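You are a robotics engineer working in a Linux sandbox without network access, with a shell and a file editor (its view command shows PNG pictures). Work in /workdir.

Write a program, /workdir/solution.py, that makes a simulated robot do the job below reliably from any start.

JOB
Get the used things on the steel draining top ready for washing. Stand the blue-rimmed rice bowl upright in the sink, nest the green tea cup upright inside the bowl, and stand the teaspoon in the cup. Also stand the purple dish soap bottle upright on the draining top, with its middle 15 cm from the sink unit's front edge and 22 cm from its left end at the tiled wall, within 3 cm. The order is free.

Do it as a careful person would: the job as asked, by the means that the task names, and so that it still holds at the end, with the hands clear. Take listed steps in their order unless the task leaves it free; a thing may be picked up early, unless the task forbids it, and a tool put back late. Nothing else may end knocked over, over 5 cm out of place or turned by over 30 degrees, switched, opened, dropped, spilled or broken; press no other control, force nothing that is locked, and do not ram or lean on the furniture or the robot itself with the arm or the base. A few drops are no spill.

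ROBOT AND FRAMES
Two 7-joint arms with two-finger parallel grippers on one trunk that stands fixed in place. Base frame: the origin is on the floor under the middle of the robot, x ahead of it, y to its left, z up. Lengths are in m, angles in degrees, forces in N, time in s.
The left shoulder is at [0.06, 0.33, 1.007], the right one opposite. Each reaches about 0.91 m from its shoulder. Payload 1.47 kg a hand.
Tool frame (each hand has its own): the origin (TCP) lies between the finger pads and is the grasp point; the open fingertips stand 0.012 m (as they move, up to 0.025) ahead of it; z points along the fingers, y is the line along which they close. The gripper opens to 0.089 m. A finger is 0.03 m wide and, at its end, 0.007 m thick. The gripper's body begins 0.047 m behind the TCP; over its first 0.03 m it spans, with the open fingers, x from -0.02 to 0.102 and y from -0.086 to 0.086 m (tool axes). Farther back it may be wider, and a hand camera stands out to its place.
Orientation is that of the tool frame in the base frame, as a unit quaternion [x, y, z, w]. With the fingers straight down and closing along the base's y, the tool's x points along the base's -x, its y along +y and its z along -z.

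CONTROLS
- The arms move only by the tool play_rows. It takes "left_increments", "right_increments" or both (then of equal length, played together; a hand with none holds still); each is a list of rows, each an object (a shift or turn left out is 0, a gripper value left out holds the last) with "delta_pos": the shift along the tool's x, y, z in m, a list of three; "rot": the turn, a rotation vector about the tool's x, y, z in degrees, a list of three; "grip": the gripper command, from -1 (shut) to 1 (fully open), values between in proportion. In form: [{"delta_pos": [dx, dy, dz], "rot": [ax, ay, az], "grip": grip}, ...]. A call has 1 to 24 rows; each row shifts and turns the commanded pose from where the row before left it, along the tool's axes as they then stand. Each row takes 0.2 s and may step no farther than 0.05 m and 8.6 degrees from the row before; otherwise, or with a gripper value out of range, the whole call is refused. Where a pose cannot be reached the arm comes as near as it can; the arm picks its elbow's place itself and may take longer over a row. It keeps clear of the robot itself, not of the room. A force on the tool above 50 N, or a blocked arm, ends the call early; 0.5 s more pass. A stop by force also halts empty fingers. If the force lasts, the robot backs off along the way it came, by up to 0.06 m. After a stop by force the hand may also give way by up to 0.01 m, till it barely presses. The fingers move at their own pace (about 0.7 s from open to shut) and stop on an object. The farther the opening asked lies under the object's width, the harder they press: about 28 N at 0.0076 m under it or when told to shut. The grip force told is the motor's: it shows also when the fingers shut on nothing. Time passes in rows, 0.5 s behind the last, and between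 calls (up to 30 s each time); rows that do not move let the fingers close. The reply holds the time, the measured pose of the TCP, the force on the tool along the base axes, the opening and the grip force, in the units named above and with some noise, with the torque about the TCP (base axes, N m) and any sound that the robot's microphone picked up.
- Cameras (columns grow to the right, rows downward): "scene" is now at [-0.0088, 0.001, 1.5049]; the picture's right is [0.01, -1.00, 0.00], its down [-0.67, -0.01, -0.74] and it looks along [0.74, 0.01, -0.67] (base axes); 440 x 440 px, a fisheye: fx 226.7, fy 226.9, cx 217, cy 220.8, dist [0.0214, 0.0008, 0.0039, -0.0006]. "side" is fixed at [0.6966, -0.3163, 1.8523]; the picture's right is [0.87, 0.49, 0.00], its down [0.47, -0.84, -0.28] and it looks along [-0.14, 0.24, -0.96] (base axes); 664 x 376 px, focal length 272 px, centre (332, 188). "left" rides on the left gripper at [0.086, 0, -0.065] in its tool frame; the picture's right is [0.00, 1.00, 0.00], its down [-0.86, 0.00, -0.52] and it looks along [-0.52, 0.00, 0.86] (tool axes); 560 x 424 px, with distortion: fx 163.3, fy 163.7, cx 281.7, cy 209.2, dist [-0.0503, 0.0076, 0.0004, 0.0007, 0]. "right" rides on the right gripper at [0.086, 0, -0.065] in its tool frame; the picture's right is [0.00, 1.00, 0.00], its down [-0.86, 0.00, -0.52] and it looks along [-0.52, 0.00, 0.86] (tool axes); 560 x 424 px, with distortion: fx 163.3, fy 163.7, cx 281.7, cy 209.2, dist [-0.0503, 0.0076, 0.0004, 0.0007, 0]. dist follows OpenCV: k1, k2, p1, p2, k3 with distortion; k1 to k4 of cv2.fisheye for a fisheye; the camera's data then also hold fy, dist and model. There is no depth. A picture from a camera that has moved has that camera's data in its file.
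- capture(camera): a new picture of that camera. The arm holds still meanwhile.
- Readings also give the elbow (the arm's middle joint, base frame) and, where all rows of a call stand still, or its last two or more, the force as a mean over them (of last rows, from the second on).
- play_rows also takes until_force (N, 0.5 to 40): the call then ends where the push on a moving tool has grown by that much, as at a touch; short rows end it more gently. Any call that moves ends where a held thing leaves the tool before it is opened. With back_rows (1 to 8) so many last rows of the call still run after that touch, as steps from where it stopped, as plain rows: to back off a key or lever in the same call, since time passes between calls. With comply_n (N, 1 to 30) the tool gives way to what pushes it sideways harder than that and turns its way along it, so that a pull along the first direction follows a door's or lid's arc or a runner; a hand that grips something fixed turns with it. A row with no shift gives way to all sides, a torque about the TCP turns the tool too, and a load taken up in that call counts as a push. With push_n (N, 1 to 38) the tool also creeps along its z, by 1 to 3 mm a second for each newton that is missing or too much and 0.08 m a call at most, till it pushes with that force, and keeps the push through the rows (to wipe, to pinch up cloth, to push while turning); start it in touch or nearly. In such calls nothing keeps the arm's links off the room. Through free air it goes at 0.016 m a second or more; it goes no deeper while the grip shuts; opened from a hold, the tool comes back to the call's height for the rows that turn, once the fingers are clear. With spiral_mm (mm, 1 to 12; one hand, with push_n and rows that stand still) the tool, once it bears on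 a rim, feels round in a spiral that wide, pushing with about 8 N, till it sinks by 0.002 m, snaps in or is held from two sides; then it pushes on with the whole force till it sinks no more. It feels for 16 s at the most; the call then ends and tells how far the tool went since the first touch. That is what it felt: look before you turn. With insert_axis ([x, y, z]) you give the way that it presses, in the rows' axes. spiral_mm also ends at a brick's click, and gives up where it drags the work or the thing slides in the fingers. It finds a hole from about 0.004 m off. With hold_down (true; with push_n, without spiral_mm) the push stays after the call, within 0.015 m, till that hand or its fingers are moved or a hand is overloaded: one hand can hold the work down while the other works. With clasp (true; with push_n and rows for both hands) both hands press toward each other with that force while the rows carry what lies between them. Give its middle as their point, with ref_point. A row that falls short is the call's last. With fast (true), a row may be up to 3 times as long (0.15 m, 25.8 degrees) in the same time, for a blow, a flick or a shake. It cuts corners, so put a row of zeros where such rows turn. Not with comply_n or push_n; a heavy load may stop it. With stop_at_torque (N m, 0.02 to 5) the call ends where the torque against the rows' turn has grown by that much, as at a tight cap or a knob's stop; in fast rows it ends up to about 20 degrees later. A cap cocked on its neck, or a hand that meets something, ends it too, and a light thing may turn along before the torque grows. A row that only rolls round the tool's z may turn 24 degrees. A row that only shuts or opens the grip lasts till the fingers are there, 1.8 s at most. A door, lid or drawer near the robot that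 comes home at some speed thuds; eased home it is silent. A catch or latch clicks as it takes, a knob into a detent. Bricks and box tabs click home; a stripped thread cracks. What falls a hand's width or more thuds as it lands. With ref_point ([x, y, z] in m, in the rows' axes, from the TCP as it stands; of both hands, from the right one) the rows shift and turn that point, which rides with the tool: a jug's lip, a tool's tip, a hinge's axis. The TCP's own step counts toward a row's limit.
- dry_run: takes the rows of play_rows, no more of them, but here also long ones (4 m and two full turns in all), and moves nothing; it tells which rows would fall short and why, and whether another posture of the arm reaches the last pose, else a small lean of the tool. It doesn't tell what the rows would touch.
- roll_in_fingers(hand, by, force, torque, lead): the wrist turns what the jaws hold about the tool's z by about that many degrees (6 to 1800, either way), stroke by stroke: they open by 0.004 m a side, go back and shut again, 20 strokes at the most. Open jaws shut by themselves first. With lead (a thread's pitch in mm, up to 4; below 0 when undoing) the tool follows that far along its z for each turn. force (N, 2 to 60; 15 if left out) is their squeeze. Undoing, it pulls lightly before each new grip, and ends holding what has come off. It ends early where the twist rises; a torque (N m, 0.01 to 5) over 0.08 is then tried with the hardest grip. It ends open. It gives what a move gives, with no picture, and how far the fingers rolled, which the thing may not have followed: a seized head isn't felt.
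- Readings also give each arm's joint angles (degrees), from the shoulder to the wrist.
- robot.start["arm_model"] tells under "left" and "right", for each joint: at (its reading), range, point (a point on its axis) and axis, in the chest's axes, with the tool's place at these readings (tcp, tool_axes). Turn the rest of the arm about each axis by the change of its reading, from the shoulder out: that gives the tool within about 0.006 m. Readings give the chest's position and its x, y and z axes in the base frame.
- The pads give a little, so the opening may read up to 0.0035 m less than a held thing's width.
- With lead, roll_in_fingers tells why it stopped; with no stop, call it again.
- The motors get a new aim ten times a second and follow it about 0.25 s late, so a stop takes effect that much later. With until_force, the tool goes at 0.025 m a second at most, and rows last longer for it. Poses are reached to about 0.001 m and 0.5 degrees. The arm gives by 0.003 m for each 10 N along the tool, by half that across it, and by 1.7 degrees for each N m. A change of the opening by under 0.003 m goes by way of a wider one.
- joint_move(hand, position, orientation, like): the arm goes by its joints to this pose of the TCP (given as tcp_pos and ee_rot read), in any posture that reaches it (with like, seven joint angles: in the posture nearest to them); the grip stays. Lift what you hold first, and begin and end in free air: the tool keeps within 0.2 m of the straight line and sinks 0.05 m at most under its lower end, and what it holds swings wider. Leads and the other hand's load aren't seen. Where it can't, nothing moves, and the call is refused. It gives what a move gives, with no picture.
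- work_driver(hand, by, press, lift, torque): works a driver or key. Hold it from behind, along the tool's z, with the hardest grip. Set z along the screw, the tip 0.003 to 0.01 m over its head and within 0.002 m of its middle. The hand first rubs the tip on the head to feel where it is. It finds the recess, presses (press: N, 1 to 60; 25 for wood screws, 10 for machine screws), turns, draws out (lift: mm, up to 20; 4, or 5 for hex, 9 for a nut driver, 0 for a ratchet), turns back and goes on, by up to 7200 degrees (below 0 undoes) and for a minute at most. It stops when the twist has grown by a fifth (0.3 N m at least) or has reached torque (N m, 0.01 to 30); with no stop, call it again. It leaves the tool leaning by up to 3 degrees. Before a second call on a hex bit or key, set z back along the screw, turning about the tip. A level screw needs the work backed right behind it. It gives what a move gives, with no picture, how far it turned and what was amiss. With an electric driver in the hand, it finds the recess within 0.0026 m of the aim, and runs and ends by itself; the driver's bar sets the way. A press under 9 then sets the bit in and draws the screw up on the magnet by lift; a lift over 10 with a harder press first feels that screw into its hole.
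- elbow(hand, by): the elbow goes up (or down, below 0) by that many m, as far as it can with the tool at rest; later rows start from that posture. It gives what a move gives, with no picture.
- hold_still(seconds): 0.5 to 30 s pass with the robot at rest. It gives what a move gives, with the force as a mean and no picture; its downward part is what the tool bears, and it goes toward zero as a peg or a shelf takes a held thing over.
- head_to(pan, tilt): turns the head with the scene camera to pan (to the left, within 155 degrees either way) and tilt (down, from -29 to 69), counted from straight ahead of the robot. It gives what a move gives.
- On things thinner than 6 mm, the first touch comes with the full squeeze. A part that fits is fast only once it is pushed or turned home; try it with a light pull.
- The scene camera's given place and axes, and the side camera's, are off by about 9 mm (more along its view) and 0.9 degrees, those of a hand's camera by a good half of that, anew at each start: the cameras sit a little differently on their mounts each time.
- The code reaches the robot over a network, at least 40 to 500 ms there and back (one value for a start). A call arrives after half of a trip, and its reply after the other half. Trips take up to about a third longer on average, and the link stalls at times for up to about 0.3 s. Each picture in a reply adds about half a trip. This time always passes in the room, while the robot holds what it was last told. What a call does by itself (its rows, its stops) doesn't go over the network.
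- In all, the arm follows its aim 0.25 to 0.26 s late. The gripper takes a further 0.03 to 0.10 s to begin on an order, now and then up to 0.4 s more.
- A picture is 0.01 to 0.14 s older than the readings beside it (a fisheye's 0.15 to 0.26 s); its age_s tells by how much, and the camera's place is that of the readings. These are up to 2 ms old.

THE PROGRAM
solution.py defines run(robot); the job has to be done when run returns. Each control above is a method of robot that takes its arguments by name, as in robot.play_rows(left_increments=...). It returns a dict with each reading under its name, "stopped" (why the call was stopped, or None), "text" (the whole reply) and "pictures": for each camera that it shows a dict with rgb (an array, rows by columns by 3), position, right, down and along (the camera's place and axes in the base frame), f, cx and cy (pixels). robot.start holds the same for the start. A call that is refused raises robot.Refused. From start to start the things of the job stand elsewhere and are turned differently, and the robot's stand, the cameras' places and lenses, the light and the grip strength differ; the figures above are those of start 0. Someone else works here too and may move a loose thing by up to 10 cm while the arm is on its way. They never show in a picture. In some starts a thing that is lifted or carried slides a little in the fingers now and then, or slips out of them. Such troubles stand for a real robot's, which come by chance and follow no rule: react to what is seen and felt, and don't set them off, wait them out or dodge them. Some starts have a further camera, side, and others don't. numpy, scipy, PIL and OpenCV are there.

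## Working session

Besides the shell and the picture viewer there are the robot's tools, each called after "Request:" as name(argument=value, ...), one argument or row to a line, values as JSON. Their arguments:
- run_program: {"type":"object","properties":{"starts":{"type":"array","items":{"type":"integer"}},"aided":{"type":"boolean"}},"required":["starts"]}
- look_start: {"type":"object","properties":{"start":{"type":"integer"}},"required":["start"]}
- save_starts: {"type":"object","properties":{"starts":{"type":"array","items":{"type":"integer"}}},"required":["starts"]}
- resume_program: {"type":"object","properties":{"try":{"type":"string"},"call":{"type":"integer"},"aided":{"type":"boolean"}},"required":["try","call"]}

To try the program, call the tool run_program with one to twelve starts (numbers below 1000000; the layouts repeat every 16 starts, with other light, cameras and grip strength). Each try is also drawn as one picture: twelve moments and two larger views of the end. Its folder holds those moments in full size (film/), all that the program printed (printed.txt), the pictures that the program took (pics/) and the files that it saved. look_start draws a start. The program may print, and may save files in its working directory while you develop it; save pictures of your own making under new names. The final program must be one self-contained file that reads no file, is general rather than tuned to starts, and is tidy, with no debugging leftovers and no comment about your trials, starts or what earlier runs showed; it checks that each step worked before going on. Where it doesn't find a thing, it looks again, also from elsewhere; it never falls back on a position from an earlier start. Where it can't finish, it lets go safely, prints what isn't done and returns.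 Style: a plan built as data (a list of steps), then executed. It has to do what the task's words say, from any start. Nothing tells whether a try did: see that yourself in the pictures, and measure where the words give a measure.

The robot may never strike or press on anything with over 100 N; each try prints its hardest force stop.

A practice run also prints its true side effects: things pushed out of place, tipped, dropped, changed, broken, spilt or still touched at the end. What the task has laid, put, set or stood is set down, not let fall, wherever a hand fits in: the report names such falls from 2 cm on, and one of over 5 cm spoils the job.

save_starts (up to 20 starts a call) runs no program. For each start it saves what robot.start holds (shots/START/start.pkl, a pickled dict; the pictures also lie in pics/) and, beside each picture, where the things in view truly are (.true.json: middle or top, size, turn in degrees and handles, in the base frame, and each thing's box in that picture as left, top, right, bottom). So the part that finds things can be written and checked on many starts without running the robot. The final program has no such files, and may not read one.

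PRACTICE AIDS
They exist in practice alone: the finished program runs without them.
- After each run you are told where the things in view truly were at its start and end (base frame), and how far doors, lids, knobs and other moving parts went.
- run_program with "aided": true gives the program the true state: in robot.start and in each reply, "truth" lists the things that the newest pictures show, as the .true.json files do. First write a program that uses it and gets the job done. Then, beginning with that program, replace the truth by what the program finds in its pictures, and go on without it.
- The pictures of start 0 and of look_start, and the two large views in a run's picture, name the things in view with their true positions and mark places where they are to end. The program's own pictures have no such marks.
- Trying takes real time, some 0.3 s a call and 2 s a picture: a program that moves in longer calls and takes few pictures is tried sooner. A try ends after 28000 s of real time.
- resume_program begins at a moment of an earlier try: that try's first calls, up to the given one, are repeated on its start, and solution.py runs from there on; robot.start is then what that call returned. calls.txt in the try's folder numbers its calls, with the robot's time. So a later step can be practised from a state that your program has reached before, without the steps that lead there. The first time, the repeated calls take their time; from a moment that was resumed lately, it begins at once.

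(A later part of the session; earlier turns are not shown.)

```bash
cd /workdir && cat src/50_motion.py
```

```text
# ---------------------------------------------------------------- moving an arm

MOST_ROWS = 24
BRISK, CAREFUL, SLOW = 0.045, 0.028, 0.012      # longest step of a row
DEGREES_PER_METRE = 180                         # how a turn counts against a step
LEVERAGE = [1, 1, 1, 1, 0.5, 0.5, 0.15]         # how far each joint moves the arm, roughly
NO_LOAD = np.zeros((0, 5))
SURFACE = "surface"

# How a move is made: the fingers' width, the spheres of their load, the thing that is out of the
# way because it is carried, and what fingers and load may touch.
Bearing = namedtuple("Bearing", "width load carried touching", defaults=(NO_LOAD, None, ()))


class Arm:
    """One arm: its readings, how clear a posture is, and its moves."""

    def __init__(self, world, name):
        self.world, self.name, self.robot = world, name, world.robot
        start = world.readings
        chest = pose(np.transpose(start["chest axes"]), start["chest position"])
        self.model = Kinematics(start["arm_model"][name], chest, mirrored=name == "left")
        self.aim = self.tool
        self.width = OPEN
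        self.held, self.in_hand, self.grip = None, None, None
        self.camera_error, self.empty_views = np.eye(4), []

    def reading(self, what):
        return self.world.readings[f"{self.name}_{what}"]

    @property
    def joints(self):
        return np.radians(self.reading("joint angles"))

    @property
    def tool(self):
        return pose(Rotation.from_quat(self.reading("ee_rot")).as_matrix(), self.reading("tcp_pos"))

    @property
    def bearing(self):
        load = self.held.carried(self.in_hand) if self.held else NO_LOAD
        return Bearing(np.clip(self.reading("opening"), 0, OPEN), load, self.held)

    def spheres(self, joints, bearing):
        return self.model.spheres(joints, np.vstack([hand_spheres(bearing.width), bearing.load]))

    def slack(self, joints, bearing):
        """Clearance beyond its margin of every sphere in every posture; the last column is the joints'."""
        centres, radii, margins = self.spheres(joints, bearing)
        slack = np.minimum(self.world.slack(centres, radii, margins, bearing),
                           self.robot_distance(centres, radii) - SELF_MARGIN - radii)
        return np.column_stack([slack, self.model.joint_slack(joints)])

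    def hand_slack(self, tools, bearing):
        """The least clearance of the hand alone at each of these poses."""
        spheres = np.vstack([self.model.flange, hand_spheres(bearing.width), bearing.load])
        return self.world.slack(carry(tools, spheres[:, :3]), spheres[:, 3], spheres[:, 4], bearing).min(-1)

    def robot_distance(self, centres, radii):
        """Distance of this arm's spheres from the trunk, the other arm and its own upper arm."""
        other = self.world.other_arm(self)
        there, sizes, _ = other.spheres(other.joints[None], other.bearing)
        squares = (centres ** 2).sum(-1)[..., None] - 2 * centres @ there[0].T + (there[0] ** 2).sum(-1)
        nearest = (np.sqrt(np.maximum(squares, 0)) - sizes).min(-1)
        for box in ROBOT_BOXES:
            nearest = np.minimum(nearest, box_distance(centres, *box))
        for cylinder in ROBOT_CYLINDERS:
            nearest = np.minimum(nearest, cylinder_distance(centres, *cylinder))
        for arm in (self, other):
            shoulder = arm.model.points[1]
            column = cylinder_distance(centres[:, WRIST_ON], shoulder - 0.3 * UP, shoulder + 0.06 * UP, 0.09)
            nearest[:, WRIST_ON] = np.minimum(nearest[:, WRIST_ON], column)
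        upper = np.linalg.norm(centres[:, WRIST_ON, None] - centres[:, None, UPPER_ARM], axis=-1)
        nearest[:, WRIST_ON] = np.minimum(nearest[:, WRIST_ON], (upper - radii[UPPER_ARM]).min(-1))
        return nearest

    def play(self, rows, **options):
        """Play rows; tells why they stopped, or None."""
        for first in range(0, len(rows), MOST_ROWS):
            increments = {f"{self.name}_increments": rows[first:first + MOST_ROWS]}
            stopped = self.world.call("play_rows", **increments, **options)["stopped"]
            if stopped:
                return stopped
        return None

    def links_clear(self, poses):
        """Whether the arm's links, whose touch is not felt, keep off everything on the way through these poses."""
        postures = [self.joints[None]]
        for target in poses:
            postures.append(self.model.approach(self.model.approach(postures[-1], target[None]), target[None]))
        centres, radii, _ = self.model.spheres(np.vstack(postures), NO_LOAD)
        gaps = self.world.slack(centres, radii, 0, self.bearing)
        return (gaps >= np.minimum(gaps[0] - 0.002, LEAST_GAP)).all()

    def trace(self, poses, **options):
        """Go through the poses, one a row; tells why that stopped, or None."""
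        if not self.links_clear(poses):
            raise Trouble(f"the {self.name} arm has no room to go on")
        rows, before = [], self.aim
        for target in poses:
            step, before = inverse(before) @ target, target
            spin = Rotation.from_matrix(step[:3, :3]).as_rotvec(degrees=True)
            rows.append({"delta_pos": step[:3, 3].tolist(), "rot": spin.tolist()})
        stopped = self.play(rows, **options)
        distance, angle = apart(before, self.tool)
        if stopped or distance > 0.008 or angle > 3:
            self.aim = self.tool
            return stopped or "it fell short"
        self.aim = before
        return None

    def follow(self, *targets, pace=BRISK):
        """Go straight to each target in turn, easing in and out."""
        for target in targets:
            distance, angle = apart(self.aim, target)
            if distance < 0.0003 and angle < 0.1:
                continue
            count = max(1, int(np.ceil(np.pi / 2 * max(distance, angle / DEGREES_PER_METRE) / pace)))
            calls = int(np.ceil(count / MOST_ROWS))
            shares = (1 - np.cos(np.linspace(0, np.pi, int(np.ceil(count / calls)) + 1)[1:])) / 2
            for left in range(calls, 0, -1):
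                stopped = self.trace([blend(self.aim, target, share / left) for share in shares])
                if stopped:
                    raise Trouble(f"the {self.name} arm did not arrive: {stopped}")

    def feel(self, target, force=3.0, step=0.004):
        """Go slowly toward the target till something is touched; tells whether it was."""
        count = max(1, int(np.ceil(apart(self.aim, target)[0] / step)))
        poses = [blend(self.aim, target, (k + 1) / count) for k in range(count)]
        return self.trace(poses, until_force=force) is not None

    def set_width(self, *widths):
        """Open or shut the fingers to each width in turn; tells the width that they then have."""
        self.width = widths[-1]
        if self.play([{"grip": float(np.clip(2 * width / OPEN - 1, -1, 1))} for width in widths]):
            self.aim = self.tool
        return self.reading("opening")

    def go_to_one_of(self, tools, costs, what):
        """Take the hand to the best of these poses that the arm reaches with room to spare."""
        usable = cheapest(costs, self.hand_slack(tools, self.bearing) > 0.01, 60)
        self.travel(Rehearsal.starting_at(self, tools[usable], costs[usable], self.bearing).best(what).start)

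    def travel(self, goal):
        """Go by the joints to a posture, round whatever is in the way."""
        for _ in range(3):
            stretches = self.joint_path(goal)
            if all(self.joint_move(joints) for joints in stretches[:-1]):
                self.joint_move(goal)
                return
        raise Trouble(f"the {self.name} arm did not take up its posture")

    def joint_move(self, joints, halvings=2):
        """One stretch of a joint path, in halves if it is refused; tells whether the arm ended in that posture."""
        target = self.model.forward(joints[None])[0]
        try:
            stopped = self.world.call(
                "joint_move", hand=self.name, position=target[:3, 3].tolist(), like=np.degrees(joints).tolist(),
                orientation=Rotation.from_matrix(target[:3, :3]).as_quat().tolist())["stopped"]
        except Refusal:
            if not halvings:
                raise
            return self.joint_move((self.joints + joints) / 2, halvings - 1) and self.joint_move(joints, halvings - 1)
        self.aim = self.tool if stopped else target
        if stopped:
            raise Trouble(f"the {self.name} arm did not arrive: {stopped}")
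        wanted, reached = self.model.spheres(np.array([joints, self.joints]), NO_LOAD)[0]
        return np.linalg.norm(wanted - reached, axis=-1).max() < 0.03

    def joint_path(self, goal):
        """Postures that lead to the goal by clear stretches, each straight in the joints."""
        start, random, bearing = self.joints, self.world.random, self.bearing
        ends = self.slack(np.array([start, goal]), bearing) - 0.002

        def clear(origins, targets, room):
            """Which stretches keep room, or near the path's ends as much as those have."""
            origins, targets = np.broadcast_arrays(np.atleast_2d(origins), np.atleast_2d(targets))
            alive = np.arange(len(origins))
            for shares in ([.5], [.25, .75], np.arange(1, 8, 2) / 8, np.arange(1, 32, 2) / 32):
                if len(alive):
                    share = np.reshape(shares, (-1, 1, 1))
                    joints = (origins[alive] * (1 - share) + targets[alive] * share).reshape(-1, 7)
                    away = [0.06 * np.linalg.norm((joints - end) * LEVERAGE, axis=1)[:, None] for end in (start, goal)]
                    needed = np.minimum(room, np.minimum(ends[0] + away[0], ends[1] + away[1]))
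                    roomy = (self.slack(joints, bearing) >= needed)[:, :-1]
                    alive = alive[roomy.reshape(len(shares), len(alive), -1).all((0, 2))][:40]
            return alive

        for room, spread in [(0.02, 0.25), (0.015, 0.4), (0.008, 0.5)] + [(0.0, 0.35), (0.0, 0.7)] * 3:
            if len(clear(start, goal, room)):
                return in_stretches([start, goal])
            share, roll, stray = random.uniform(0, 1, (3, 400, 1))
            share = np.hstack([share] * 6 + [roll])
            vias = start * (1 - share) + goal * share + spread * np.sqrt(stray) * random.normal(size=(400, 7))
            slack = self.slack(vias, bearing)
            vias = vias[(slack[:, :-1].min(1) > room) & (slack[:, -1] > 0)]
            vias = vias[np.argsort(np.linalg.norm(vias - start, axis=1) + np.linalg.norm(vias - goal, axis=1))]
            first, second = np.meshgrid(clear(start, vias, room), clear(vias, goal, room))
            paths = np.stack(np.broadcast_arrays(start, vias[first.ravel()], vias[second.ravel()], goal), 1)
            lengths = np.linalg.norm(np.diff(paths, axis=1), axis=-1)
            paths = paths[np.argsort(lengths.sum(1) + 0.5 * (lengths[:, 1] > 0))[:150]]
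            for path in paths[clear(paths[:, 1], paths[:, 2], room)]:
                return in_stretches(path)
        raise Trouble(f"no clear way for the {self.name} arm")


def in_stretches(path):
    """The postures of a joint path, cut short enough for the tool to stay near its straight lines."""
    return [start + (end - start) * (k + 1) / count
            for start, end in zip(path, path[1:])
            for count in [int(np.ceil(np.abs(end - start).max() / np.radians(110)))]
            for k in range(count)]


def cheapest(costs, allowed, most):
    """Indices of the allowed candidates that cost least."""
    indices = np.flatnonzero(allowed)
    return indices[np.argsort(costs[indices], kind="stable")][:most]


Candidate = namedtuple("Candidate", "index start end cost")


class Rehearsal:
    """Many candidate ways of doing a move, followed in thought and thinned out leg by leg."""

    def __init__(self, arm, index, joints, costs):
        self.arm, self.index, self.start, self.joints, self.cost = arm, index, joints, joints, costs

    @classmethod
    def going_on(cls, arm, joints, costs):
        """Candidates that begin in one given posture, or each in its own."""
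        return cls(arm, np.arange(len(costs)), np.broadcast_to(joints, (len(costs), 7)), costs)

    @classmethod
    def starting_at(cls, arm, tools, costs, bearing, near=None):
        """Candidates that begin at these poses in any posture, best near to the present one or another."""
        if not len(tools):
            return cls.going_on(arm, arm.joints, costs)
        index, joints = arm.model.postures(tools, max(10, 300 // len(tools)), arm.world.random)
        effort = awkwardness(joints) + 0.06 * np.linalg.norm(joints - (arm.joints if near is None else near), axis=1)
        rehearsal = cls(arm, index, joints, costs[index] + effort)
        return rehearsal.judge(arm.slack(joints, bearing).min(1) - 0.004) if len(index) else rehearsal

    def judge(self, slack):
        """Charge for little clearance and keep the best candidates that have some."""
        self.cost = self.cost + np.exp(-np.maximum(slack, 0) / 0.008)
        return self.keep(cheapest(self.cost, slack > 0, 200))

    def keep(self, chosen):
        self.index, self.start, self.joints, self.cost = (
            part[chosen] for part in (self.index, self.start, self.joints, self.cost))
        return self

    def leg(self, targets, bearing):
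        """Follow each candidate in a straight line to its target."""
        if not len(self.index):
            return self
        model = self.arm.model
        origins, targets = model.forward(self.joints), targets[self.index]
        distance, angle = apart(origins, targets)
        count = int(np.ceil(max(distance.max() / 0.025, angle.max() / 9, 1)))
        least = np.full(len(targets), np.inf)
        for k in range(count):
            before, between = self.joints, blend(origins, targets, (k + 1) / count)
            self.joints = model.approach(model.approach(before, between), between)
            smooth = model.reaches(self.joints, between) & (np.abs(self.joints - before).max(1) < 0.4)
            least = np.minimum(least, self.arm.slack(self.joints, bearing).min(1))
            alive = smooth & (least > 0)
            origins, targets, least = origins[alive], targets[alive], least[alive]
            if not len(self.keep(alive).index):
                break
        return self.judge(least)

    def __iter__(self):
        return (Candidate(*parts) for parts in zip(self.index, self.start, self.joints, self.cost))

    def best(self, what):
        for candidate in self:
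            return candidate
        raise Trouble(f"no clear way to {what}")
```

```bash
cd /workdir && cat src/60_world.py
```

```text
# ---------------------------------------------------------------- what is known of the scene

GOOD_MATCH, FAIR_MATCH, POOR_MATCH = 0.8, 0.5, 0.4      # share of a coloured outline that a picture bears out
SURE_SPOON, FAIR_SPOON = 0.8, 0.55      # scores of a spoon found anywhere, and of one where it was before
SURE_HANDLE, FAIR_HANDLE = 0.55, 0.4    # the same of a spoon that stands in the cup
CLOSE_LOOK, WIDE_LOOK = 0.22, 0.3       # distances of the camera
SHARP = 0.007                           # doubt of a place that has been seen from close by
MOST_LOOKS = 18                         # in one search for a thing
PRESS = 0.003                           # how far a planned touch may overlap


class World:
    """The robot's readings, the sink unit and the things, kept up to date by looking."""

    def __init__(self, robot):
        self.robot, self.readings = robot, dict(robot.start)
        self.random = np.random.default_rng(0)
        self.things = {thing.name: thing for thing in (rice_bowl(), tea_cup(), soap_bottle(), teaspoon())}
        self.bowl, self.cup, self.bottle, self.spoon = self.things.values()
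        self.arms = {name: Arm(self, name) for name in ("left", "right")}
        self.unit, self.surveyed = None, False
        self.just_seen = set()
        for arm in self.arms.values():
            self.view_from(arm, robot.start["pictures"][arm.name])

    def call(self, control, **arguments):
        try:
            reply = getattr(self.robot, control)(**arguments)
        except self.robot.Refused as refusal:
            raise Refusal(f"{control} was refused: {refusal}") from None
        self.readings.update(reply)
        self.just_seen.clear()
        return reply

    def other_arm(self, arm):
        return next(other for other in self.arms.values() if other is not arm)

    def resting(self):
        """The things whose place is known and that no hand holds."""
        held = [arm.held for arm in self.arms.values()]
        return [thing for thing in self.things.values() if thing.pose is not None and thing not in held]

    def on_unit(self, points):
        return carry(inverse(self.unit), points)

    def slack(self, centres, radii, margins, bearing):
        """Clearance of spheres from the room and the things, beyond their margins."""
        local = self.on_unit(centres)
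        gaps = {thing.name: thing.distance(centres) for thing in self.resting() if thing is not bearing.carried}
        gaps[SURFACE] = surface_distance(local)
        nearest = fitting_distance(local)
        if not self.surveyed:
            nearest = np.minimum(nearest - 0.02, box_distance(local, (0, -1, 0), (1, 1, TOP + 0.19)))
        for name, gap in gaps.items():
            if name in bearing.touching:
                gap[(margins <= FINGER_MARGIN) & (gap > radii - PRESS)] = np.inf
            nearest = np.minimum(nearest, gap)
        return nearest - radii - margins

    def room_for(self, thing, places, touching=(SURFACE,)):
        """The thing's least clearance, at each of these poses, from all but what it rests on."""
        return self.slack(carry(places, thing.spheres[:, :3]), *thing.spheres[:, 3:].T,
                          Bearing(0, NO_LOAD, thing, touching)).min(-1)

    def level_under(self, thing, point):
        """The height of what would bear the thing at this point; NaN off the unit."""
        x, y, _ = self.on_unit(point)
        bowl = self.bowl
        if thing is not bowl and bowl in self.resting() and tilt_of(bowl.pose) < 20:
            if np.linalg.norm((point - bowl.centre)[:2]) < 0.035:
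                return bowl.pose[2, 3] + BOWL_FLOOR
        if inside_sink(np.array([x, y, TOP])) > 0:
            return SINK_FLOOR
        return TOP if 0 < x < 0.5 and RIGHT_END < y < LEFT_END else np.nan

    def picture(self, arm):
        """A new view from the hand; the first ones with it empty also show how its camera sits."""
        self.call("hold_still", seconds=0.5)
        return self.view_from(arm, self.call("capture", camera=arm.name)["pictures"][arm.name])

    @staticmethod
    def view_from(arm, picture):
        view = View(picture, arm)
        if arm.reading("opening") > OPEN - 0.003 and len(arm.empty_views) < 3:
            arm.empty_views.append(view)
            arm.camera_error = camera_error(arm.empty_views)
        return view

    def study(self, view, wanted=None):
        """Note where the view shows the things; tells whether the wanted one was among them."""
        seen = []
        for thing in self.things.values():
            if all(arm.held is not thing for arm in self.arms.values()):
                locate = self.locate_spoon if thing is self.spoon else self.locate_coloured
                found = locate(view, thing, thing is wanted)
                if found is not None:
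                    self.note_place(view, thing, found, thing is wanted)
                    seen.append(thing)
        return wanted in seen

    def note_place(self, view, thing, found, wanted):
        """Take a sighting over, unless it only blurs what a closer one has shown."""
        sight = view.place[:3, 3] - carry(found, thing.middle)
        doubt = 0.02 * np.linalg.norm(sight) / np.sqrt(max(unit(sight)[2], 0.2))
        moved = thing.pose is None or thing.stray(found) > 1.3 * doubt + 0.002
        if doubt < 1.3 * thing.doubt or thing.pose is None or (moved and (wanted or doubt < SHARP)):
            thing.pose, thing.doubt = found, doubt
        if doubt < SHARP:
            self.just_seen.add(thing)

    def levels(self):
        """For the top and the sink's floor: the corner of a grid over it, and the cells where a thing may rest."""
        cells = np.dstack([*np.indices((290, 540)) * PITCH, np.zeros((290, 540))]) + [-0.04, -0.54, 0]
        within = box_distance(cells, (0.005, RIGHT_END, 0), (0.48, LEFT_END, 0)) <= 0
        yield self.unit @ shift(cells[0, 0] + TOP * UP), within & (inside_sink(cells + TOP * UP) < 0.01)
        yield self.unit @ shift(cells[0, 0] + SINK_FLOOR * UP), inside_sink(cells + SINK_FLOOR * UP) > 0

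    def settled(self, thing, place):
        """The pose in which the thing would come to rest from there."""
        rest = thing.rest_near(place)
        middle, level = carry(place, thing.middle), self.level_under(thing, carry(place, thing.middle))
        turned = place[:3, :3] @ rest[:3, :3].T
        resting = turn(UP, heading_of(turned[:2, 0] + [turned[1, 1], -turned[0, 1]])) @ rest
        return shift([*(middle - carry(resting, thing.middle))[:2], TOP if np.isnan(level) else level]) @ resting

    def seen_askew(self, thing):
        """Whether the thing was last seen in none of its ways of resting; one view cannot better such a pose."""
        return thing.pose is not None and thing.doubt < np.inf and thing.stray(self.settled(thing, thing.pose)) > 0.002

    def fit_at_rest(self, views, thing, start):
        """Fit the thing, resting on its ground, about that pose; tells its pose and how well that matches."""
        found, match = fit_outline(views, thing, self.settled(thing, start), [0.05, 0.05, 0, 0, 0, 40])
        borne = abs(thing.lowest(found) - self.level_under(thing, carry(found, thing.middle))) < 0.015
        return found, match * borne

    def without_others(self, view, thing):
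        """The view with the other things left out, except the bowl for the cup, which may be in it."""
        return copy.copy(view).hide([carry(other.pose, other.spheres[:, :3]) for other in self.resting()
                                     if other is not thing and (thing, other) != (self.cup, self.bowl)])

    def locate_coloured(self, view, thing, wanted):
        """The thing's pose as the view shows it, about where it was or standing anywhere, or None."""
        if self.seen_askew(thing) and self.bears_out(view, thing):
            return thing.pose
        fits = []
        for start, needed in self.guesses(view, thing, wanted):
            found, match = self.fit_at_rest([view], thing, start)
            fits += [(found, match)] * int(match >= needed)
            if match >= GOOD_MATCH:
                break
        return max(fits, key=lambda fit: fit[1], default=(None, 0))[0]

    def guesses(self, view, thing, wanted):
        """Poses in which the view might show the thing, likely ones first, and the match that each needs."""
        if thing.pose is not None:
            yield thing.pose, POOR_MATCH
        needed = FAIR_MATCH if wanted or thing.pose is None else GOOD_MATCH
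        for level in self.levels():
            if thing is self.bottle:
                starts = [shift(middle) @ turn(UP, yaw) for middle, _ in patches(view, thing, *level)
                          for yaw in range(0, 180, 45)]
            else:
                starts = standing_dishes(view, thing, *level)
            yield from ((start, needed) for start in starts)

    def locate_spoon(self, view, spoon, wanted):
        """The spoon's pose as the view shows it, standing in the cup or lying somewhere, or None."""
        lay = spoon.pose is not None and tilt_of(spoon.pose) < 30
        if self.cup in self.just_seen and self.cup.pose[2, 3] < TOP - 0.1:
            near = spoon.pose is not None and np.linalg.norm((spoon.centre - self.cup.centre)[:2]) < 0.07
            found, score = standing_spoon(view, self.cup.pose)
            if (near and score > FAIR_HANDLE) or (spoon.pose is None and score > SURE_HANDLE):
                return found
        bare = self.without_others(view, spoon).hide([carry(self.unit, circle(LID_RADIUS, 0.005) + LID)])

        def likeness(poses):
            face_down = spoon_score(bare, poses @ FACE_DOWN) if spoon.upset else 0
            return np.maximum(spoon_score(bare, poses), face_down)

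        def refined(start):
            return climb(likeness, start, [0.001, 0.001, 0, 0, 0, 1.5], 2)

        fits = []
        if lay:
            near = around(self.settled(spoon, spoon.pose), [0.002, 0.002, 0, 0, 0, 3], [4, 4, 0, 0, 0, 2])
            found, score = refined(best_of(likeness, near)[0])
            if score > SURE_SPOON:
                return found
            fits += [(found, score)] * int(wanted and score > FAIR_SPOON)
        if wanted or spoon.pose is None:
            for level in self.levels():
                fits += [fit for fit in map(refined, lying_spoons(bare, *level)) if fit[1] > SURE_SPOON]
        return max(fits, key=lambda fit: fit[1], default=(None, 0))[0]

    def bears_out(self, view, thing):
        """Whether as much of the thing as the view shows lies where the thing was last seen."""
        if thing is self.spoon:
            near = around(thing.pose, [0.001, 0.001, 0, 0, 0, 1.5], [2, 3, 0, 0, 0, 1])
            near = np.vstack([near, near @ FACE_DOWN]) if thing.upset else near
            return mean_shown(spoon_edges(view, near), 20).max() > FAIR_SPOON
        return outline_matches(view, thing, thing.pose, 4)[1] > POOR_MATCH

    def check_hold(self, arm):
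        """Make sure that the hand still holds its thing, and see how that sits in the fingers now."""
        thing, view = arm.held, self.picture(arm)
        if not arm.grip.holds(arm.reading("opening")):
            raise Trouble(f"the {thing.name} has slipped out of the fingers")
        start = view.tool @ arm.in_hand
        found, match = spoon_in_fingers(view, start) if thing is self.spoon else coloured_in_fingers(view, thing, start)
        if match > FAIR_MATCH:
            arm.in_hand = inverse(view.tool) @ found
        thing.pose, thing.doubt = arm.tool @ arm.in_hand, np.inf
        self.study(view.hide([carry(view.tool @ arm.in_hand, thing.spheres[:, :3])]))
        return match

    def look_at(self, arm, point, distance, earlier=(), thing=None):
        """Take the hand's camera where it has a clear view of the point, not near where earlier views were taken."""
        heading, lean, far = combinations(range(0, 360, 30), (-35, -15, 5, 20, 35, 55), (distance, 1.25 * distance))
        tools = tool_attitude(heading, lean)
        sight = (tools @ CAMERA_MOUNT @ turn(AHEAD, 8))[:, :3, 2]
        eyes = point - far[:, None] * sight
        tools = shift(eyes - (tools @ CAMERA_MOUNT)[:, :3, 3]) @ tools
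        lines = point - np.linspace(0.05, distance, 12)[:, None] * sight[:, None]
        blocked = self.slack(lines, 0.015, 0, Bearing(0, carried=thing)).min(1) < 0
        costs = 2.0 * blocked + 0.8 * (1 + sight[:, 2]) + 2 * (far - distance)
        for view in earlier:
            costs += 2 * np.exp(-(np.linalg.norm(eyes - view.place[:3, 3], axis=1) / (0.5 * distance)) ** 2)
        arm.go_to_one_of(tools, costs, "a viewpoint")
        return self.picture(arm)

    def find(self, arm, thing):
        """Look at the thing from close by; where it isn't seen, look again from elsewhere."""
        spots = carry(self.unit, [(0.2, 0.3, TOP), (0.22, -0.1, 0.68), (0.3, -0.35, TOP)])
        spots, views = list(spots[::-1] if arm.name == "right" else spots) * 2, []
        while len(views) < MOST_LOOKS and (spots or thing.pose is not None):
            if thing.pose is None:
                views.append(self.look_at(arm, spots.pop(0), WIDE_LOOK, views))
            else:
                views.append(self.look_at(arm, thing.centre, CLOSE_LOOK, views, thing))
            seen = self.study(views[-1], thing)
            if thing.colour and (thing.upset or (not seen and len(views) > 1)):
                middle = thing.centre if seen else self.densest_patch(views[-1], thing)
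                if middle is not None and self.examine(arm, thing, middle, views):
                    return
            elif thing in self.just_seen:
                return
            if not seen and len(views) > 2:
                thing.pose = None
        raise Trouble(f"the {thing.name} is nowhere to be seen")

    def densest_patch(self, view, thing):
        """Where the view shows most of the thing's colour, or None."""
        found = [patch for level in self.levels() for patch in patches(self.without_others(view, thing), thing, *level)]
        return max(found, key=lambda patch: patch[1], default=(None, 0))[0]

    def examine(self, arm, thing, middle, views):
        """Add views of a point from three sides and learn how the thing lies there; tells whether it does."""
        sides = []
        for _ in range(3):
            sides.append(self.look_at(arm, middle, CLOSE_LOOK, sides, thing))
        views += sides
        found, match = fit_any_attitude(sides, thing, middle, self.random)
        if match < FAIR_MATCH:
            return False
        alike = (cap_foremost(sides, found) if thing is self.bottle else found) @ thing.spins
        askew = alike[np.argmax((alike[:, 2, :3] @ thing.rests[:, 2, :3].T).max(1))]
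        at_rest, rest_match = self.fit_at_rest(sides, thing, askew)
        thing.pose, thing.doubt = at_rest if rest_match > match - 0.06 else askew, SHARP / 2
        return True
```

```bash
cd /workdir && cat src/70_handling.py
```

```text
# ---------------------------------------------------------------- ways to hold each thing

class Grip:
    """The tool's pose in the thing's frame, the fingers' width before and in the hold, and a cost.

    Where the height matters most, the fingertips find it by touch.
    """

    def __init__(self, tool, open_width, width, cost, by_touch=False):
        self.tool, self.in_hand = tool, inverse(tool)
        self.open, self.width, self.cost, self.by_touch = open_width, width, cost, by_touch

    def holds(self, opening):
        return max(0.4 * self.width - 0.001, self.width - 0.011) < opening < self.width + 0.012


def bowl_grips():
    """One finger inside and one outside the rim, along the sloping wall."""
    on_wall = shift([0, BOWL_RIM[0] - 0.002, BOWL_RIM[1]]) @ turn(AHEAD, -24)
    return [Grip(turn(UP, round_by) @ on_wall @ tool_attitude(side, lean) @ shift(0.003 * UP),
                 0.04, 0.005, abs(lean) / 60)
            for round_by, side, lean in combinations(range(0, 360, 15), (0, 180), (-20, 0, 20)).T]


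def cup_grips():
    """Across the outside near the rim or, just to carry it as it lies, lower down or from rim to foot."""
    across = [Grip(shift((0.07 - 0.00012 * abs(lean)) * UP) @ tool_attitude(heading, lean),
                   OPEN - 0.01 * (abs(lean) > 60), 0.064, abs(lean) / 100 + (not -45 <= lean <= 90))
              for heading, lean in combinations(range(0, 360, 10), (-90, -70, -45, -20, 0, 20, 45, 60, 75, 90, 110)).T]
    leans = np.outer((-1, 1), range(50, 140, 20)).ravel()
    lower = [Grip(shift(height * UP) @ tool_attitude(heading, lean) @ shift(-0.008 * UP), OPEN - 0.01, 0.06,
                  1.9 - 10 * height + abs(abs(lean) - 90) / 150)
             for heading, lean, height in combinations(range(0, 360, 10), leans, (0.04, 0.022)).T]
    along = [Grip(turn(UP, round_by) @ shift([0.012, 0, CUP_RIM[1] / 2]) @ turn(LEFT, 90) @ tool_attitude(side, 0),
                  OPEN, CUP_RIM[1], 2)
             for round_by, side in combinations(range(0, 360, 10), (90, 270)).T]
    return across + lower + along


def bottle_grips():
    """Across the body or, where no finger fits beside that, across the short cap."""
    body = [Grip(shift(height * UP) @ tool_attitude(heading, side * lean) @ shift(-back * UP), width + 0.02, width,
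                 abs(lean - 60) / 150 + 8 * (0.128 - height) + 30 * (back - 0.01))
            for heading, side, lean, height, back in combinations(
                range(0, 360, 90), (-1, 1), range(45, 135, 15), (0.128, 0.1, 0.075, 0.05), (0.01, 0.019)).T
            for width in [2 * BOTTLE_HALF[int(heading % 180 == 0)]]]
    cap = [Grip(shift(0.153 * UP) @ tool_attitude(heading, lean) @ shift([0.015 * np.sign(lean), 0, -0.021]),
                0.044, 2 * CAP_RADIUS, 2 + abs(abs(lean) - 60) / 150)
           for heading, lean in combinations(range(0, 360, 15), (-60, 30, 45, 60, 75)).T]
    return body + cap


def spoon_grips():
    """Across the handle, the fingertips on the ground; leant toward the scoop it can be stood up."""
    width = 0.024
    return [Grip(shift(along * AHEAD) @ tool_attitude(heading, lean) @ inverse(lowest_tip(width, lean)), width, 0.008,
                 abs(lean - 25) / 60 + 10 * (along + 0.035) + heading / 250, by_touch=True)
            for heading, lean, along in combinations((0, 180), (-20, 0, 12, 20, 30, 45), (-0.035, -0.02)).T]


def presses(thing):
    """Shut fingertips on top of a lying thing, best with an edge across it."""
    ends, grips = carry(thing.pose, thing.ends), []
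    for share in (0.25, 0.45, 0.65):
        above = ends[0] + share * (ends[1] - ends[0]) + 0.05 * UP
        spot = inverse(thing.pose) @ shift(above - thing.distance(above) * UP)
        for heading, lean, roll in combinations(range(0, 360, 20), (0, 20, 40), (-30, 0, 30)).T:
            tool = spot @ tool_attitude(heading, lean, roll) @ inverse(lowest_tip(0, lean, roll))
            grips.append(Grip(tool, 0, 0, (lean + abs(roll)) / 100 + 0.5 * bool(lean and roll), by_touch=True))
    return grips


def lowest_tip(width, lean, roll=0):
    """The shift from the TCP to the lowest point of the fingertips."""
    return shift([-0.015 * np.sign(lean), (width / 2 + 0.007) * np.sign(roll), fingertip_reach(width)])


GRIPS = {"bowl": bowl_grips, "cup": cup_grips, "bottle": bottle_grips, "spoon": spoon_grips}


# ---------------------------------------------------------------- taking a thing from here to there

STANDOFF = 0.07                         # from where the fingers go straight in
FIRST_LIFT, LIFT = 0.012, 0.02          # to try the hold, and then to carry
OVER_PLACE, LAST_LOOK = 0.09, 0.015     # heights from which a place is looked at
ON_SURFACE, IN_DISH = 0.025, 0.01       # how far below or above a place its touch may come
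MOST_SLIDE = 0.006                      # in the fingers, before a thing is gripped anew
DEAR_ROUTE = 2.0                        # cost of a route for which further grips are weighed

# Poses in which a thing may be set down, what each costs, and what it may touch there.
Places = namedtuple("Places", "poses costs touching")
Lift = namedtuple("Lift", "raised lifted height posture cost")
Route = namedtuple("Route", "stops down cost")
Pick = namedtuple("Pick", "grip posture cost")


def at_height(thing, tools, in_hand, height):
    """The tool poses moved up or down till the thing's lowest point is at that height."""
    return shift((height - thing.lowest(tools @ in_hand))[..., None] * UP) @ tools


def lifts(arm, joints, thing, in_hand, grip):
    """Ways to lift the held thing off its ground and on to a few heights, clear of walls and of what hangs above it."""
    world, lifting = arm.world, Bearing(grip.width, NO_LOAD, thing, [SURFACE])
    here = arm.model.forward(joints[None])[0]
    low = max(thing.lowest(here @ in_hand), SINK_FLOOR)
    middle = world.on_unit(carry(here @ in_hand, thing.middle))
    off_walls = np.clip(middle, (0, RIGHT_END + 0.06, 0), (0.43, LEFT_END - 0.08, 2)) - middle
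    dodges = np.vstack([0 * UP, circle(0.08, 0, 12), circle(0.16, 0, 12)])
    aside = shift((off_walls + dodges) @ world.unit[:3, :3].T) @ here
    raised = np.broadcast_to(at_height(thing, here, in_hand, low + LIFT), aside.shape)
    for height in [low + LIFT, low + OVER_PLACE] + [TOP + LIFT, TOP + OVER_PLACE] * int(low < TOP - OVER_PLACE):
        lifted = at_height(thing, aside, in_hand, height)
        room = [world.room_for(thing, blend(raised, lifted, share) @ in_hand) for share in np.linspace(0, 1, 9)]
        clear = np.flatnonzero((np.min(room, 0) >= np.minimum(room[0], 0)) | ~dodges.any(1))
        ways = Rehearsal.going_on(arm, joints, 15 * np.linalg.norm(dodges, axis=1)).keep(clear)
        for way in itertools.islice(ways.leg(raised, lifting).leg(lifted, lifting), 1):
            yield Lift(raised[0], lifted[way.index], height, way.end, way.cost + 4 * (height - low))


def plan_route(arm, joints, thing, in_hand, grip, places):
    """The best way to carry the thing, held in this posture, to one of the places; None if there is none."""
    world, holding = arm.world, Bearing(grip.width, thing.carried(in_hand), thing)
    setting, leaving = holding._replace(touching=places.touching), Bearing(grip.open, NO_LOAD, thing, places.touching)
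    here, downs = arm.model.forward(joints[None])[0], places.poses @ inverse(in_hand)
    costs = places.costs + apart(here, downs)[1] / 400
    roomy = cheapest(costs, np.minimum(arm.hand_slack(downs, setting), arm.hand_slack(downs, leaving)) > 0, 60)
    reachable = Rehearsal.starting_at(arm, downs[roomy], costs[roomy], setting, joints).index
    usable = list(dict.fromkeys(roomy[reachable]))[:12]
    ways_up = usable and list(lifts(arm, joints, thing, in_hand, grip))
    if not ways_up:
        return None
    twists = (0, -80, 80) if apart(here, downs[usable])[1].max() > 120 else (0,)
    choice, way_up, detour, twist = combinations(usable, range(len(ways_up)), (0, 1), twists).astype(int)
    raised, lifted, height, postures, lift_costs = (np.array(part)[way_up] for part in zip(*ways_up))
    downs, costs = downs[choice], costs[choice] + lift_costs + 0.1 * detour + np.abs(twist) / 400
    over = at_height(thing, downs, in_hand, np.maximum(height, thing.lowest(downs @ in_hand) + LIFT))
    via = blend(lifted, over, 0.3)
    via[twist != 0, :3, :3] = (turn(UP, twist) @ lifted)[twist != 0, :3, :3]
    forward = np.minimum(0.17 - world.on_unit(via[:, :3, 3])[:, 0], 0) * detour
    via = at_height(thing, shift(forward[:, None] * world.unit[:3, 0]) @ via, in_hand, height)
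    rehearsal = Rehearsal.going_on(arm, postures, costs).leg(via, holding).leg(over, holding)
    rehearsal.leg(downs, setting).leg(downs @ shift(-STANDOFF * UP), leaving)
    routes = (Route([raised[k], lifted[k], via[k], over[k]], downs[k], cost + awkwardness(end))
              for k, _, end, cost in rehearsal)
    return min(routes, key=lambda route: route.cost, default=None)


def tools_for(thing, grips):
    return thing.pose @ np.array([grip.tool for grip in grips])


def approaches(arm, thing, grips, most):
    """A rehearsal of the fingers coming to the thing, for the best of these grips; they are equally wide open."""
    tools = tools_for(thing, grips)
    costs = np.array([grip.cost for grip in grips]) + arm.world.random.uniform(0, 0.05, len(grips))
    bearing = Bearing(grips[0].open, touching=[SURFACE, thing.name])
    slack = np.where(tools[:, 2, 2] < 0, arm.hand_slack(tools, bearing), -1)
    usable = cheapest(costs + np.exp(-np.maximum(slack, 0) / 0.008), slack > 0, most)
    rehearsal = Rehearsal.starting_at(arm, tools[usable] @ shift(-STANDOFF * UP), costs[usable], Bearing(bearing.width))
    rehearsal.index = usable[rehearsal.index]
    return rehearsal.leg(tools, bearing)


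def plan_pick(arm, thing, places):
    """The best way to grip the thing so that it can be taken to the places; without a grip if there is none."""
    every_grip, options = GRIPS[thing.name](), []
    for width in {grip.open for grip in every_grip}:
        grips = [grip for grip in every_grip if grip.open == width]
        lifted = shift(FIRST_LIFT * UP) @ tools_for(thing, grips)
        ways = approaches(arm, thing, grips, 90).leg(lifted, Bearing(grips[0].width, NO_LOAD, thing, [SURFACE]))
        options += [(grips[way.index], way) for way in ways]
    picks, tried = [], []
    for grip, (_, start, end, cost) in sorted(options, key=lambda pair: pair[1].cost):
        hopeful = len(picks) < 4 or all(pick.cost > cost + DEAR_ROUTE for pick in picks)
        known = any(grip is other and np.abs(end - joints).max() < 0.6 for other, joints in tried)
        if hopeful and not known and len(tried) < 30:
            tried.append((grip, end))
            route = plan_route(arm, end, thing, grip.in_hand, grip, places)
            if route:
                picks.append(Pick(grip, start, cost + route.cost))
    return min(picks, key=lambda pick: pick.cost, default=Pick(None, None, np.inf))


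def roomier_shifts(world, thing):
    """Level shifts that leave a lying thing on its ground with more room above it, the best first."""
    heading, length = combinations(range(0, 360, 30), (0.04, 0.07, 0.1))
    shifts = shift((turn(UP, heading)[:, :3, 0] * length[:, None]))
    ends = carry(np.concatenate([[np.eye(4)], shifts]) @ thing.pose, thing.ends)
    above = ends[:, :, None] + np.outer((0.1, 0.2, 0.3), UP)
    room = np.minimum(world.slack(above, 0, 0, Bearing(0, carried=thing)), 0.1).mean((1, 2))
    below = world.on_unit(ends[1:]) * [1, 1, 0] + (thing.lowest(thing.pose) - 0.03) * UP
    borne = (surface_distance(below) < -0.02) & (inside_drain(below) < 0)
    clear = np.min([world.room_for(thing, blend(np.eye(4), shifts, share) @ thing.pose) for share in (0.4, 0.7, 1)], 0)
    return shifts[cheapest(0.03 * length - room[1:], borne.all(1) & (clear > 0) & (room[1:] > room[0] + 0.003), 12)]


def spots_on_top(world, thing):
    """Places on the draining top to set a thing down, upright or as it lay, and take it anew; best pointing left."""
    rests = np.array([np.eye(4)] + [rest for rest in [thing.rest_near(thing.pose)] if tilt_of(rest) > 0])
    rests[:, :2, 3] -= carry(rests, thing.middle[None])[:, 0, :2]
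    x, y, yaw, lying = combinations((0.09, 0.15, 0.21), (0.25, 0.31, 0.38), range(0, 360, 30), range(len(rests)))
    costs = 4 * np.hypot(x - 0.17, y - 0.28) + 1.5 * (1 - np.sin(np.radians(yaw))) + 3 * lying
    spots = world.unit @ shift(np.column_stack([x, y, 0 * x + TOP])) @ turn(UP, yaw)
    return Places(spots @ rests[lying.astype(int)], costs, [SURFACE])


def reach_for(arm, thing, grip, posture):
    """Bring the fingers to the thing, looking again on the way; tells whether they got there."""
    arm.set_width(grip.open)
    arm.travel(posture)
    look_before_taking(arm, thing)
    target = thing.pose @ grip.tool
    bearing = Bearing(grip.open, touching=[SURFACE, thing.name])
    Rehearsal.going_on(arm, arm.joints, np.zeros(1)).leg(target[None], bearing).best(f"the {thing.name}")
    arm.follow(target @ shift(-STANDOFF * UP), pace=CAREFUL)
    if grip.by_touch:
        arm.feel(shift(0.004 * UP) @ target)
        arm.feel(shift(-0.005 * UP) @ target, step=0.001)
        return apart(arm.tool, target)[0] < 0.007
    arm.feel(target)
    return apart(arm.tool, target)[0] < 0.004 and arm.world.bears_out(arm.world.picture(arm), thing)


def pick_up(arm, thing, pick):
    """Bring the open fingers round the thing and shut them."""
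    grip = pick.grip
    if not (reach_for(arm, thing, grip, pick.posture) and grip.holds(arm.set_width(grip.width + 0.004, 0))):
        let_go(arm, thing, grip.open, upset=True)
        raise Trouble(f"the fingers did not get hold of the {thing.name}")
    arm.held, arm.grip = thing, grip
    arm.in_hand = grip.in_hand if grip.by_touch else inverse(arm.tool) @ thing.pose


def draw_out(arm, thing):
    """Press on a lying thing and draw it to where it has more room; tells whether there was a way to."""
    grips = presses(thing)
    pressing, tools = approaches(arm, thing, grips, 60), tools_for(thing, grips)
    for move in roomier_shifts(arm.world, thing):
        for way in copy.copy(pressing).leg(move @ tools, Bearing(0, NO_LOAD, thing, [SURFACE])):
            if reach_for(arm, thing, grips[way.index], way.start):
                start, poses = arm.tool, [blend(arm.aim, move @ arm.aim, share) for share in np.linspace(0, 1, 20)]
                arm.trace(poses, push_n=5, insert_axis=(-start[2, :3]).tolist())
                arm.aim, thing.pose = arm.tool, shift(difference(start, arm.tool)[0] * [1, 1, 0]) @ thing.pose
            let_go(arm, thing, 0, thing.upset)
            return True
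    return False


def look_before_taking(arm, thing):
    """Make sure, with the hand just before it, that the thing is still about where the grip was planned."""
    world, before, view = arm.world, thing.pose, arm.world.picture(arm)
    if not (world.study(view, thing) or world.bears_out(view, thing)):
        raise Moved(f"the {thing.name} is not to be seen where it was")
    alike = thing.pose @ thing.spins
    thing.pose = alike[np.argmin(apart(alike, before)[1])]
    distance, angle = apart(before, thing.pose)
    if distance > 0.012 or angle > 15:
        raise Moved(f"the {thing.name} is not where it was")


def let_go(arm, thing, width, upset):
    """Open the fingers and draw them back from the thing."""
    if arm.held:
        thing.pose = arm.tool @ arm.in_hand
    thing.doubt, thing.upset, arm.held = np.inf, upset, None
    arm.set_width(min(arm.reading("opening") + 0.008, width), width)
    back = -arm.aim[:3, 2]
    ways = np.array([far * way for far in (STANDOFF, STANDOFF / 2) for way in (back, unit(back + UP), UP)])
    bearing = Bearing(width, NO_LOAD, thing, [SURFACE, *arm.world.things])
    for way in Rehearsal.going_on(arm, arm.joints, 2.0 * np.arange(len(ways))).leg(shift(ways) @ arm.aim, bearing):
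        arm.follow(shift(ways[way.index]) @ arm.aim, pace=CAREFUL)
        break


def try_hold(arm):
    """Lift the held thing a little and look at it; if it has slid in the fingers, put it back."""
    thing, before = arm.held, arm.in_hand
    arm.follow(shift(FIRST_LIFT * UP) @ arm.aim, pace=SLOW)
    arm.world.check_hold(arm)
    sunk = (arm.tool - arm.tool @ arm.in_hand @ inverse(before))[2, 3]
    if sunk > MOST_SLIDE and arm.feel(shift(-FIRST_LIFT * UP) @ arm.aim, force=2.5, step=0.002):
        let_go(arm, thing, arm.grip.open, thing.upset)
        raise Trouble(f"the {thing.name} has slid in the fingers")


def set_down(arm, places_now):
    """Carry what the hand holds to one of its places, lower it till it touches, and let it go."""
    thing = arm.held
    try_hold(arm)
    places = places_now()
    route = plan_route(arm, arm.joints, thing, arm.in_hand, arm.grip, places)
    if route is None:
        raise NoRoute(f"no clear way to carry the {thing.name}")
    arm.follow(*route.stops, pace=CAREFUL)
    if arm.aim[2, 3] > route.down[2, 3] + OVER_PLACE + 0.01:
        arm.follow(shift(OVER_PLACE * UP) @ route.down, pace=CAREFUL)
    down, touched = line_up(arm, places_now, route.down), False
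    if arm.aim[2, 3] > down[2, 3] + LAST_LOOK + 0.01:
        touched = arm.feel(shift(LAST_LOOK * UP) @ down)
        down = down if touched else line_up(arm, places_now, down)
    leeway = ON_SURFACE if SURFACE in places.touching else IN_DISH
    touched = touched or arm.feel(shift(-leeway * UP) @ down, force=2.5, step=0.002)
    dbg("   touch", touched, round(arm.tool[2, 3] - down[2, 3], 4))
    if arm.tool[2, 3] > down[2, 3] + leeway:
        raise Blocked(f"the {thing.name} met something above its place")
    let_go(arm, thing, arm.grip.open, upset=False)


def set_aside(arm):
    """Set the held thing on a free spot of the top; where no straight way leads there, first go by the joints."""
    spots = spots_on_top(arm.world, arm.held)
    try:
        set_down(arm, lambda: spots)
    except Blocked:
        set_down_here(arm)
    except NoRoute:
        arm.go_to_one_of(shift(OVER_PLACE * UP) @ spots.poses @ inverse(arm.in_hand), spots.costs, "a free spot")
        raise


def set_down_here(arm):
    """Lower the held thing onto whatever lies below it."""
    if not arm.feel(at_height(arm.held, arm.aim, arm.in_hand, SINK_FLOOR - ON_SURFACE)):
        raise Trouble(f"there is nothing under the {arm.held.name}")
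    let_go(arm, arm.held, arm.grip.open, upset=True)


def line_up(arm, places_now, planned):
    """Look at the held thing and its place and bring it right above that; tells the tool's pose down there."""
    arm.world.check_hold(arm)
    downs = places_now().poses @ inverse(arm.in_hand)
    distance, angle = apart(planned, downs)
    nearest = np.argmin(distance + angle / 500)
    if distance[nearest] > 0.025 or angle[nearest] > 20:
        raise Moved(f"the {arm.held.name} is not above its place")
    down = downs[nearest]
    arm.follow(shift(max(arm.aim[2, 3] - down[2, 3], LAST_LOOK) * UP) @ down, pace=SLOW)
    return down
```

```bash
cd /workdir && cat src/80_plan.py
```

```text
# ---------------------------------------------------------------- the job

SOAP_SPOT = np.array([0.152, LEFT_END - 0.222, TOP])
SINK_SPOTS = [(0.17, -0.10), (0.17, -0.2), (0.2, -0.02), (0.2, -0.29)]
HEAD_TURNS = [(0, 45), (0, 60), (20, 45), (-20, 45)]
UNIT_SEEN = 0.22    # score of a sink unit that is really there
UPRIGHT = 10        # degrees
AWKWARD = 3.0       # cost of a pick for which other ways are weighed
CRAMPED = 3.3       # cost of a pick that is better made elsewhere
MOST_TRIES = 10
ROUNDS = 2          # the last round checks that every step still holds


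def in_sink(world):
    spot, yaw = combinations(range(len(SINK_SPOTS)), range(0, 360, 20))
    spots = np.column_stack([np.array(SINK_SPOTS)[spot.astype(int)], 0 * spot + SINK_FLOOR])
    return Places(world.unit @ shift(spots) @ turn(UP, yaw), 1.5 * spot, [SURFACE])


def in_bowl(world):
    yaws = np.arange(0, 360, 20)
    return Places(shift(carry(world.bowl.pose, BOWL_FLOOR * UP)) @ turn(UP, yaws), 0.0 * yaws, ["bowl"])


def in_cup(world):
    yaw, lean = combinations(range(0, 360, 20), (-20, 0, 12, 22))
    floor = shift(carry(world.cup.pose, CUP_FLOOR * UP)) @ turn(UP, yaw) @ shift(np.outer(lean * 0.0003, AHEAD))
    return Places(floor @ turn(LEFT, 90 - lean) @ shift(-SPOON_TIP), np.abs(np.abs(lean) - 18) / 30, ["cup"])


def on_soap_spot(world):
    yaws = np.arange(0, 360, 20)
    return Places(world.unit @ shift(SOAP_SPOT) @ turn(UP, yaws), 0.0 * yaws, [SURFACE])


def bowl_stands_in_sink(world):
    return tilt_of(world.bowl.pose) < UPRIGHT and abs(world.bowl.pose[2, 3] - SINK_FLOOR) < 0.01


def cup_stands_in_bowl(world):
    return tilt_of(world.cup.pose) < UPRIGHT and apart(in_bowl(world).poses[0], world.cup.pose)[0] < 0.015


def spoon_stands_in_cup(world):
    x, y, z = carry(inverse(world.cup.pose) @ world.spoon.pose, SPOON_TIP)
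    return np.hypot(x, y) < CUP_RIM[0] and z < 0.03 and tilt_of(world.spoon.pose) > 40


def soap_stands_on_spot(world):
    miss = world.on_unit(world.bottle.pose[:3, 3]) - SOAP_SPOT
    return tilt_of(world.bottle.pose) < UPRIGHT and np.linalg.norm(miss) < 0.015


# A step: what it is for, the thing, where that may go, how to tell that it is there, and the thing that
# must be in its place first.
Step = namedtuple("Step", "aim thing places is_done after", defaults=(None,))
PLAN = [
    Step("stand the bowl in the sink", "bowl", in_sink, bowl_stands_in_sink),
    Step("nest the cup in the bowl", "cup", in_bowl, cup_stands_in_bowl, after="bowl"),
    Step("stand the spoon in the cup", "spoon", in_cup, spoon_stands_in_cup, after="cup"),
    Step("stand the soap on the draining top", "bottle", on_soap_spot, soap_stands_on_spot),
]


# ---------------------------------------------------------------- carrying the plan out

def persist(action, subject):
    """Try an action a few times; tells whether it went through."""
    for _ in range(4):
        try:
            action(subject)
            return True
        except Trouble as trouble:
            print(f"{action.__name__}: {trouble}")
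    return False


def park(arm):
    """Take the hand up and back, out of the way."""
    side = 1 if arm.name == "left" else -1
    x, y, z, heading = combinations((0.2, 0.26), (0.24, 0.3), (1.16, 1.24), range(0, 360, 30))
    spots = np.column_stack([x, side * y, z])
    if np.linalg.norm(spots - arm.tool[:3, 3], axis=1).min() > 0.02:
        arm.go_to_one_of(shift(spots) @ tool_attitude(heading, 0), 3 * (x - y - z), "the resting place")


def first_views(world):
    """Views that show the sink unit before any arm moves; the head turns till there are some."""
    pictures, head_turns = world.robot.start["pictures"], list(HEAD_TURNS)
    views = [View(pictures[arm.name], arm) for arm in world.arms.values()] + [View(pictures["scene"])]
    while True:
        world.unit, score = find_unit(views)
        if score > UNIT_SEEN:
            return views
        if not head_turns:
            raise Trouble("the sink unit is nowhere to be seen")
        pan, tilt = head_turns.pop(0)
        world.call("head_to", pan=pan, tilt=tilt)
        views = [View(world.call("capture", camera="scene")["pictures"]["scene"])]


def survey(world):
    """Find the sink unit and the things: roughly from where the cameras are, then from close by."""
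    left, right = world.arms.values()
    views = first_views(world)
    close = [world.look_at(right, carry(world.unit, (0.22, -0.25, 0.78)), WIDE_LOOK)]
    park(right)
    for spot in ((0.22, -0.03, 0.78), (0.18, 0.3, TOP)):
        close.append(world.look_at(left, carry(world.unit, spot), WIDE_LOOK))
    world.unit, _ = find_unit(close + close + views, world.unit)
    world.surveyed = True
    for view in close[::-1] + [view for view in views if view.arm]:
        world.study(view)
    world.just_seen.clear()


def arms_for(world, thing, attempt):
    """Both arms, first the one on the thing's side; they take turns to search for a thing that is lost."""
    on_right = attempt % 2 if thing.pose is None else world.on_unit(thing.centre)[1] < -0.22
    return list(world.arms.values())[::-1 if on_right else 1]


def move(world, step, thing, attempt):
    """Take the thing to its place or, where that is awkward, to a spot from where it is easier.

    A thing that lies where the hand has too little room is only drawn out from there.
    """
    places = step.places(world)
    if world.room_for(thing, places.poses, places.touching).max() < 0:
        raise Trouble(f"the place for the {thing.name} is not free")
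    for arm in arms_for(world, thing, 0):
        park(world.other_arm(arm))
        pick = direct = plan_pick(arm, thing, places)
        if direct.cost > AWKWARD:
            aside = plan_pick(arm, thing, spots_on_top(world, thing))
            pick = aside if aside.cost + 1 + attempt / 3 < direct.cost else direct
        cramped = pick.cost > CRAMPED if thing is world.spoon else pick.grip is None
        if cramped and thing.lies_flat and draw_out(arm, thing):
            return
        if pick.grip:
            pick_up(arm, thing, pick)
            if pick is direct:
                deliver(arm, step)
            else:
                set_aside(arm)
            return
    raise Trouble(f"no clear way to take the {thing.name}")


def deliver(arm, step):
    """Set the held thing on its place or, where it cannot get there, on the top to take it anew."""
    try:
        set_down(arm, lambda: step.places(arm.world))
    except (NoRoute, Blocked):
        set_aside(arm)


def holder(world):
    """The arm that holds a thing, or None. Fingers that have lost theirs are first taken away from it."""
    for arm in world.arms.values():
        thing = arm.held
        if thing and arm.grip.holds(arm.reading("opening")):
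            return arm
        if thing:
            let_go(arm, thing, arm.grip.open, upset=True)
            thing.pose = world.settled(thing, thing.pose)
    return None


def free_hands(world):
    """Let go safely of what is still held; tells whether the hands are then empty."""
    for release in (set_aside, set_aside, set_aside, set_down_here):
        try:
            arm = holder(world)
            if arm:
                release(arm)
        except Trouble as trouble:
            print(f"{release.__name__}: {trouble}")
    return not any(arm.held for arm in world.arms.values())


def carry_out(world, step):
    """Do one step, trying again after trouble; tells whether it is seen to be done.

    A dish or bottle that has fallen into its place is taken up and set down properly, if that can be done.
    """
    thing = world.things[step.thing]
    for attempt in range(MOST_TRIES + 1):
        try:
            arm = holder(world)
            if arm:
                deliver(arm, step)
                continue
            arm, other = arms_for(world, thing, attempt)
            if thing.upset or thing not in world.just_seen:
                park(other)
                world.find(arm, thing)
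            set_anew = thing.upset and thing is not world.spoon and attempt < MOST_TRIES / 2
            if step.is_done(world) and not set_anew:
                thing.upset = False
                return True
            if attempt < MOST_TRIES:
                move(world, step, thing, attempt)
        except Trouble as trouble:
            print(f"{step.aim}: {trouble}")
    return False


def work_through(world):
    """Carry out the steps that can be; tells the things that are then in their places."""
    placed = []
    for step in PLAN:
        if step.after in [None] + placed and free_hands(world) and carry_out(world, step):
            placed.append(step.thing)
    return placed


def run(robot):
    world, placed = World(robot), []
    if persist(survey, world):
        for _ in range(ROUNDS):
            placed = work_through(world)
        free_hands(world)
        for arm in world.arms.values():
            persist(park, arm)
    for step in PLAN:
        print(f"{'Done' if step.thing in placed else 'Not done'}: {step.aim}")
```

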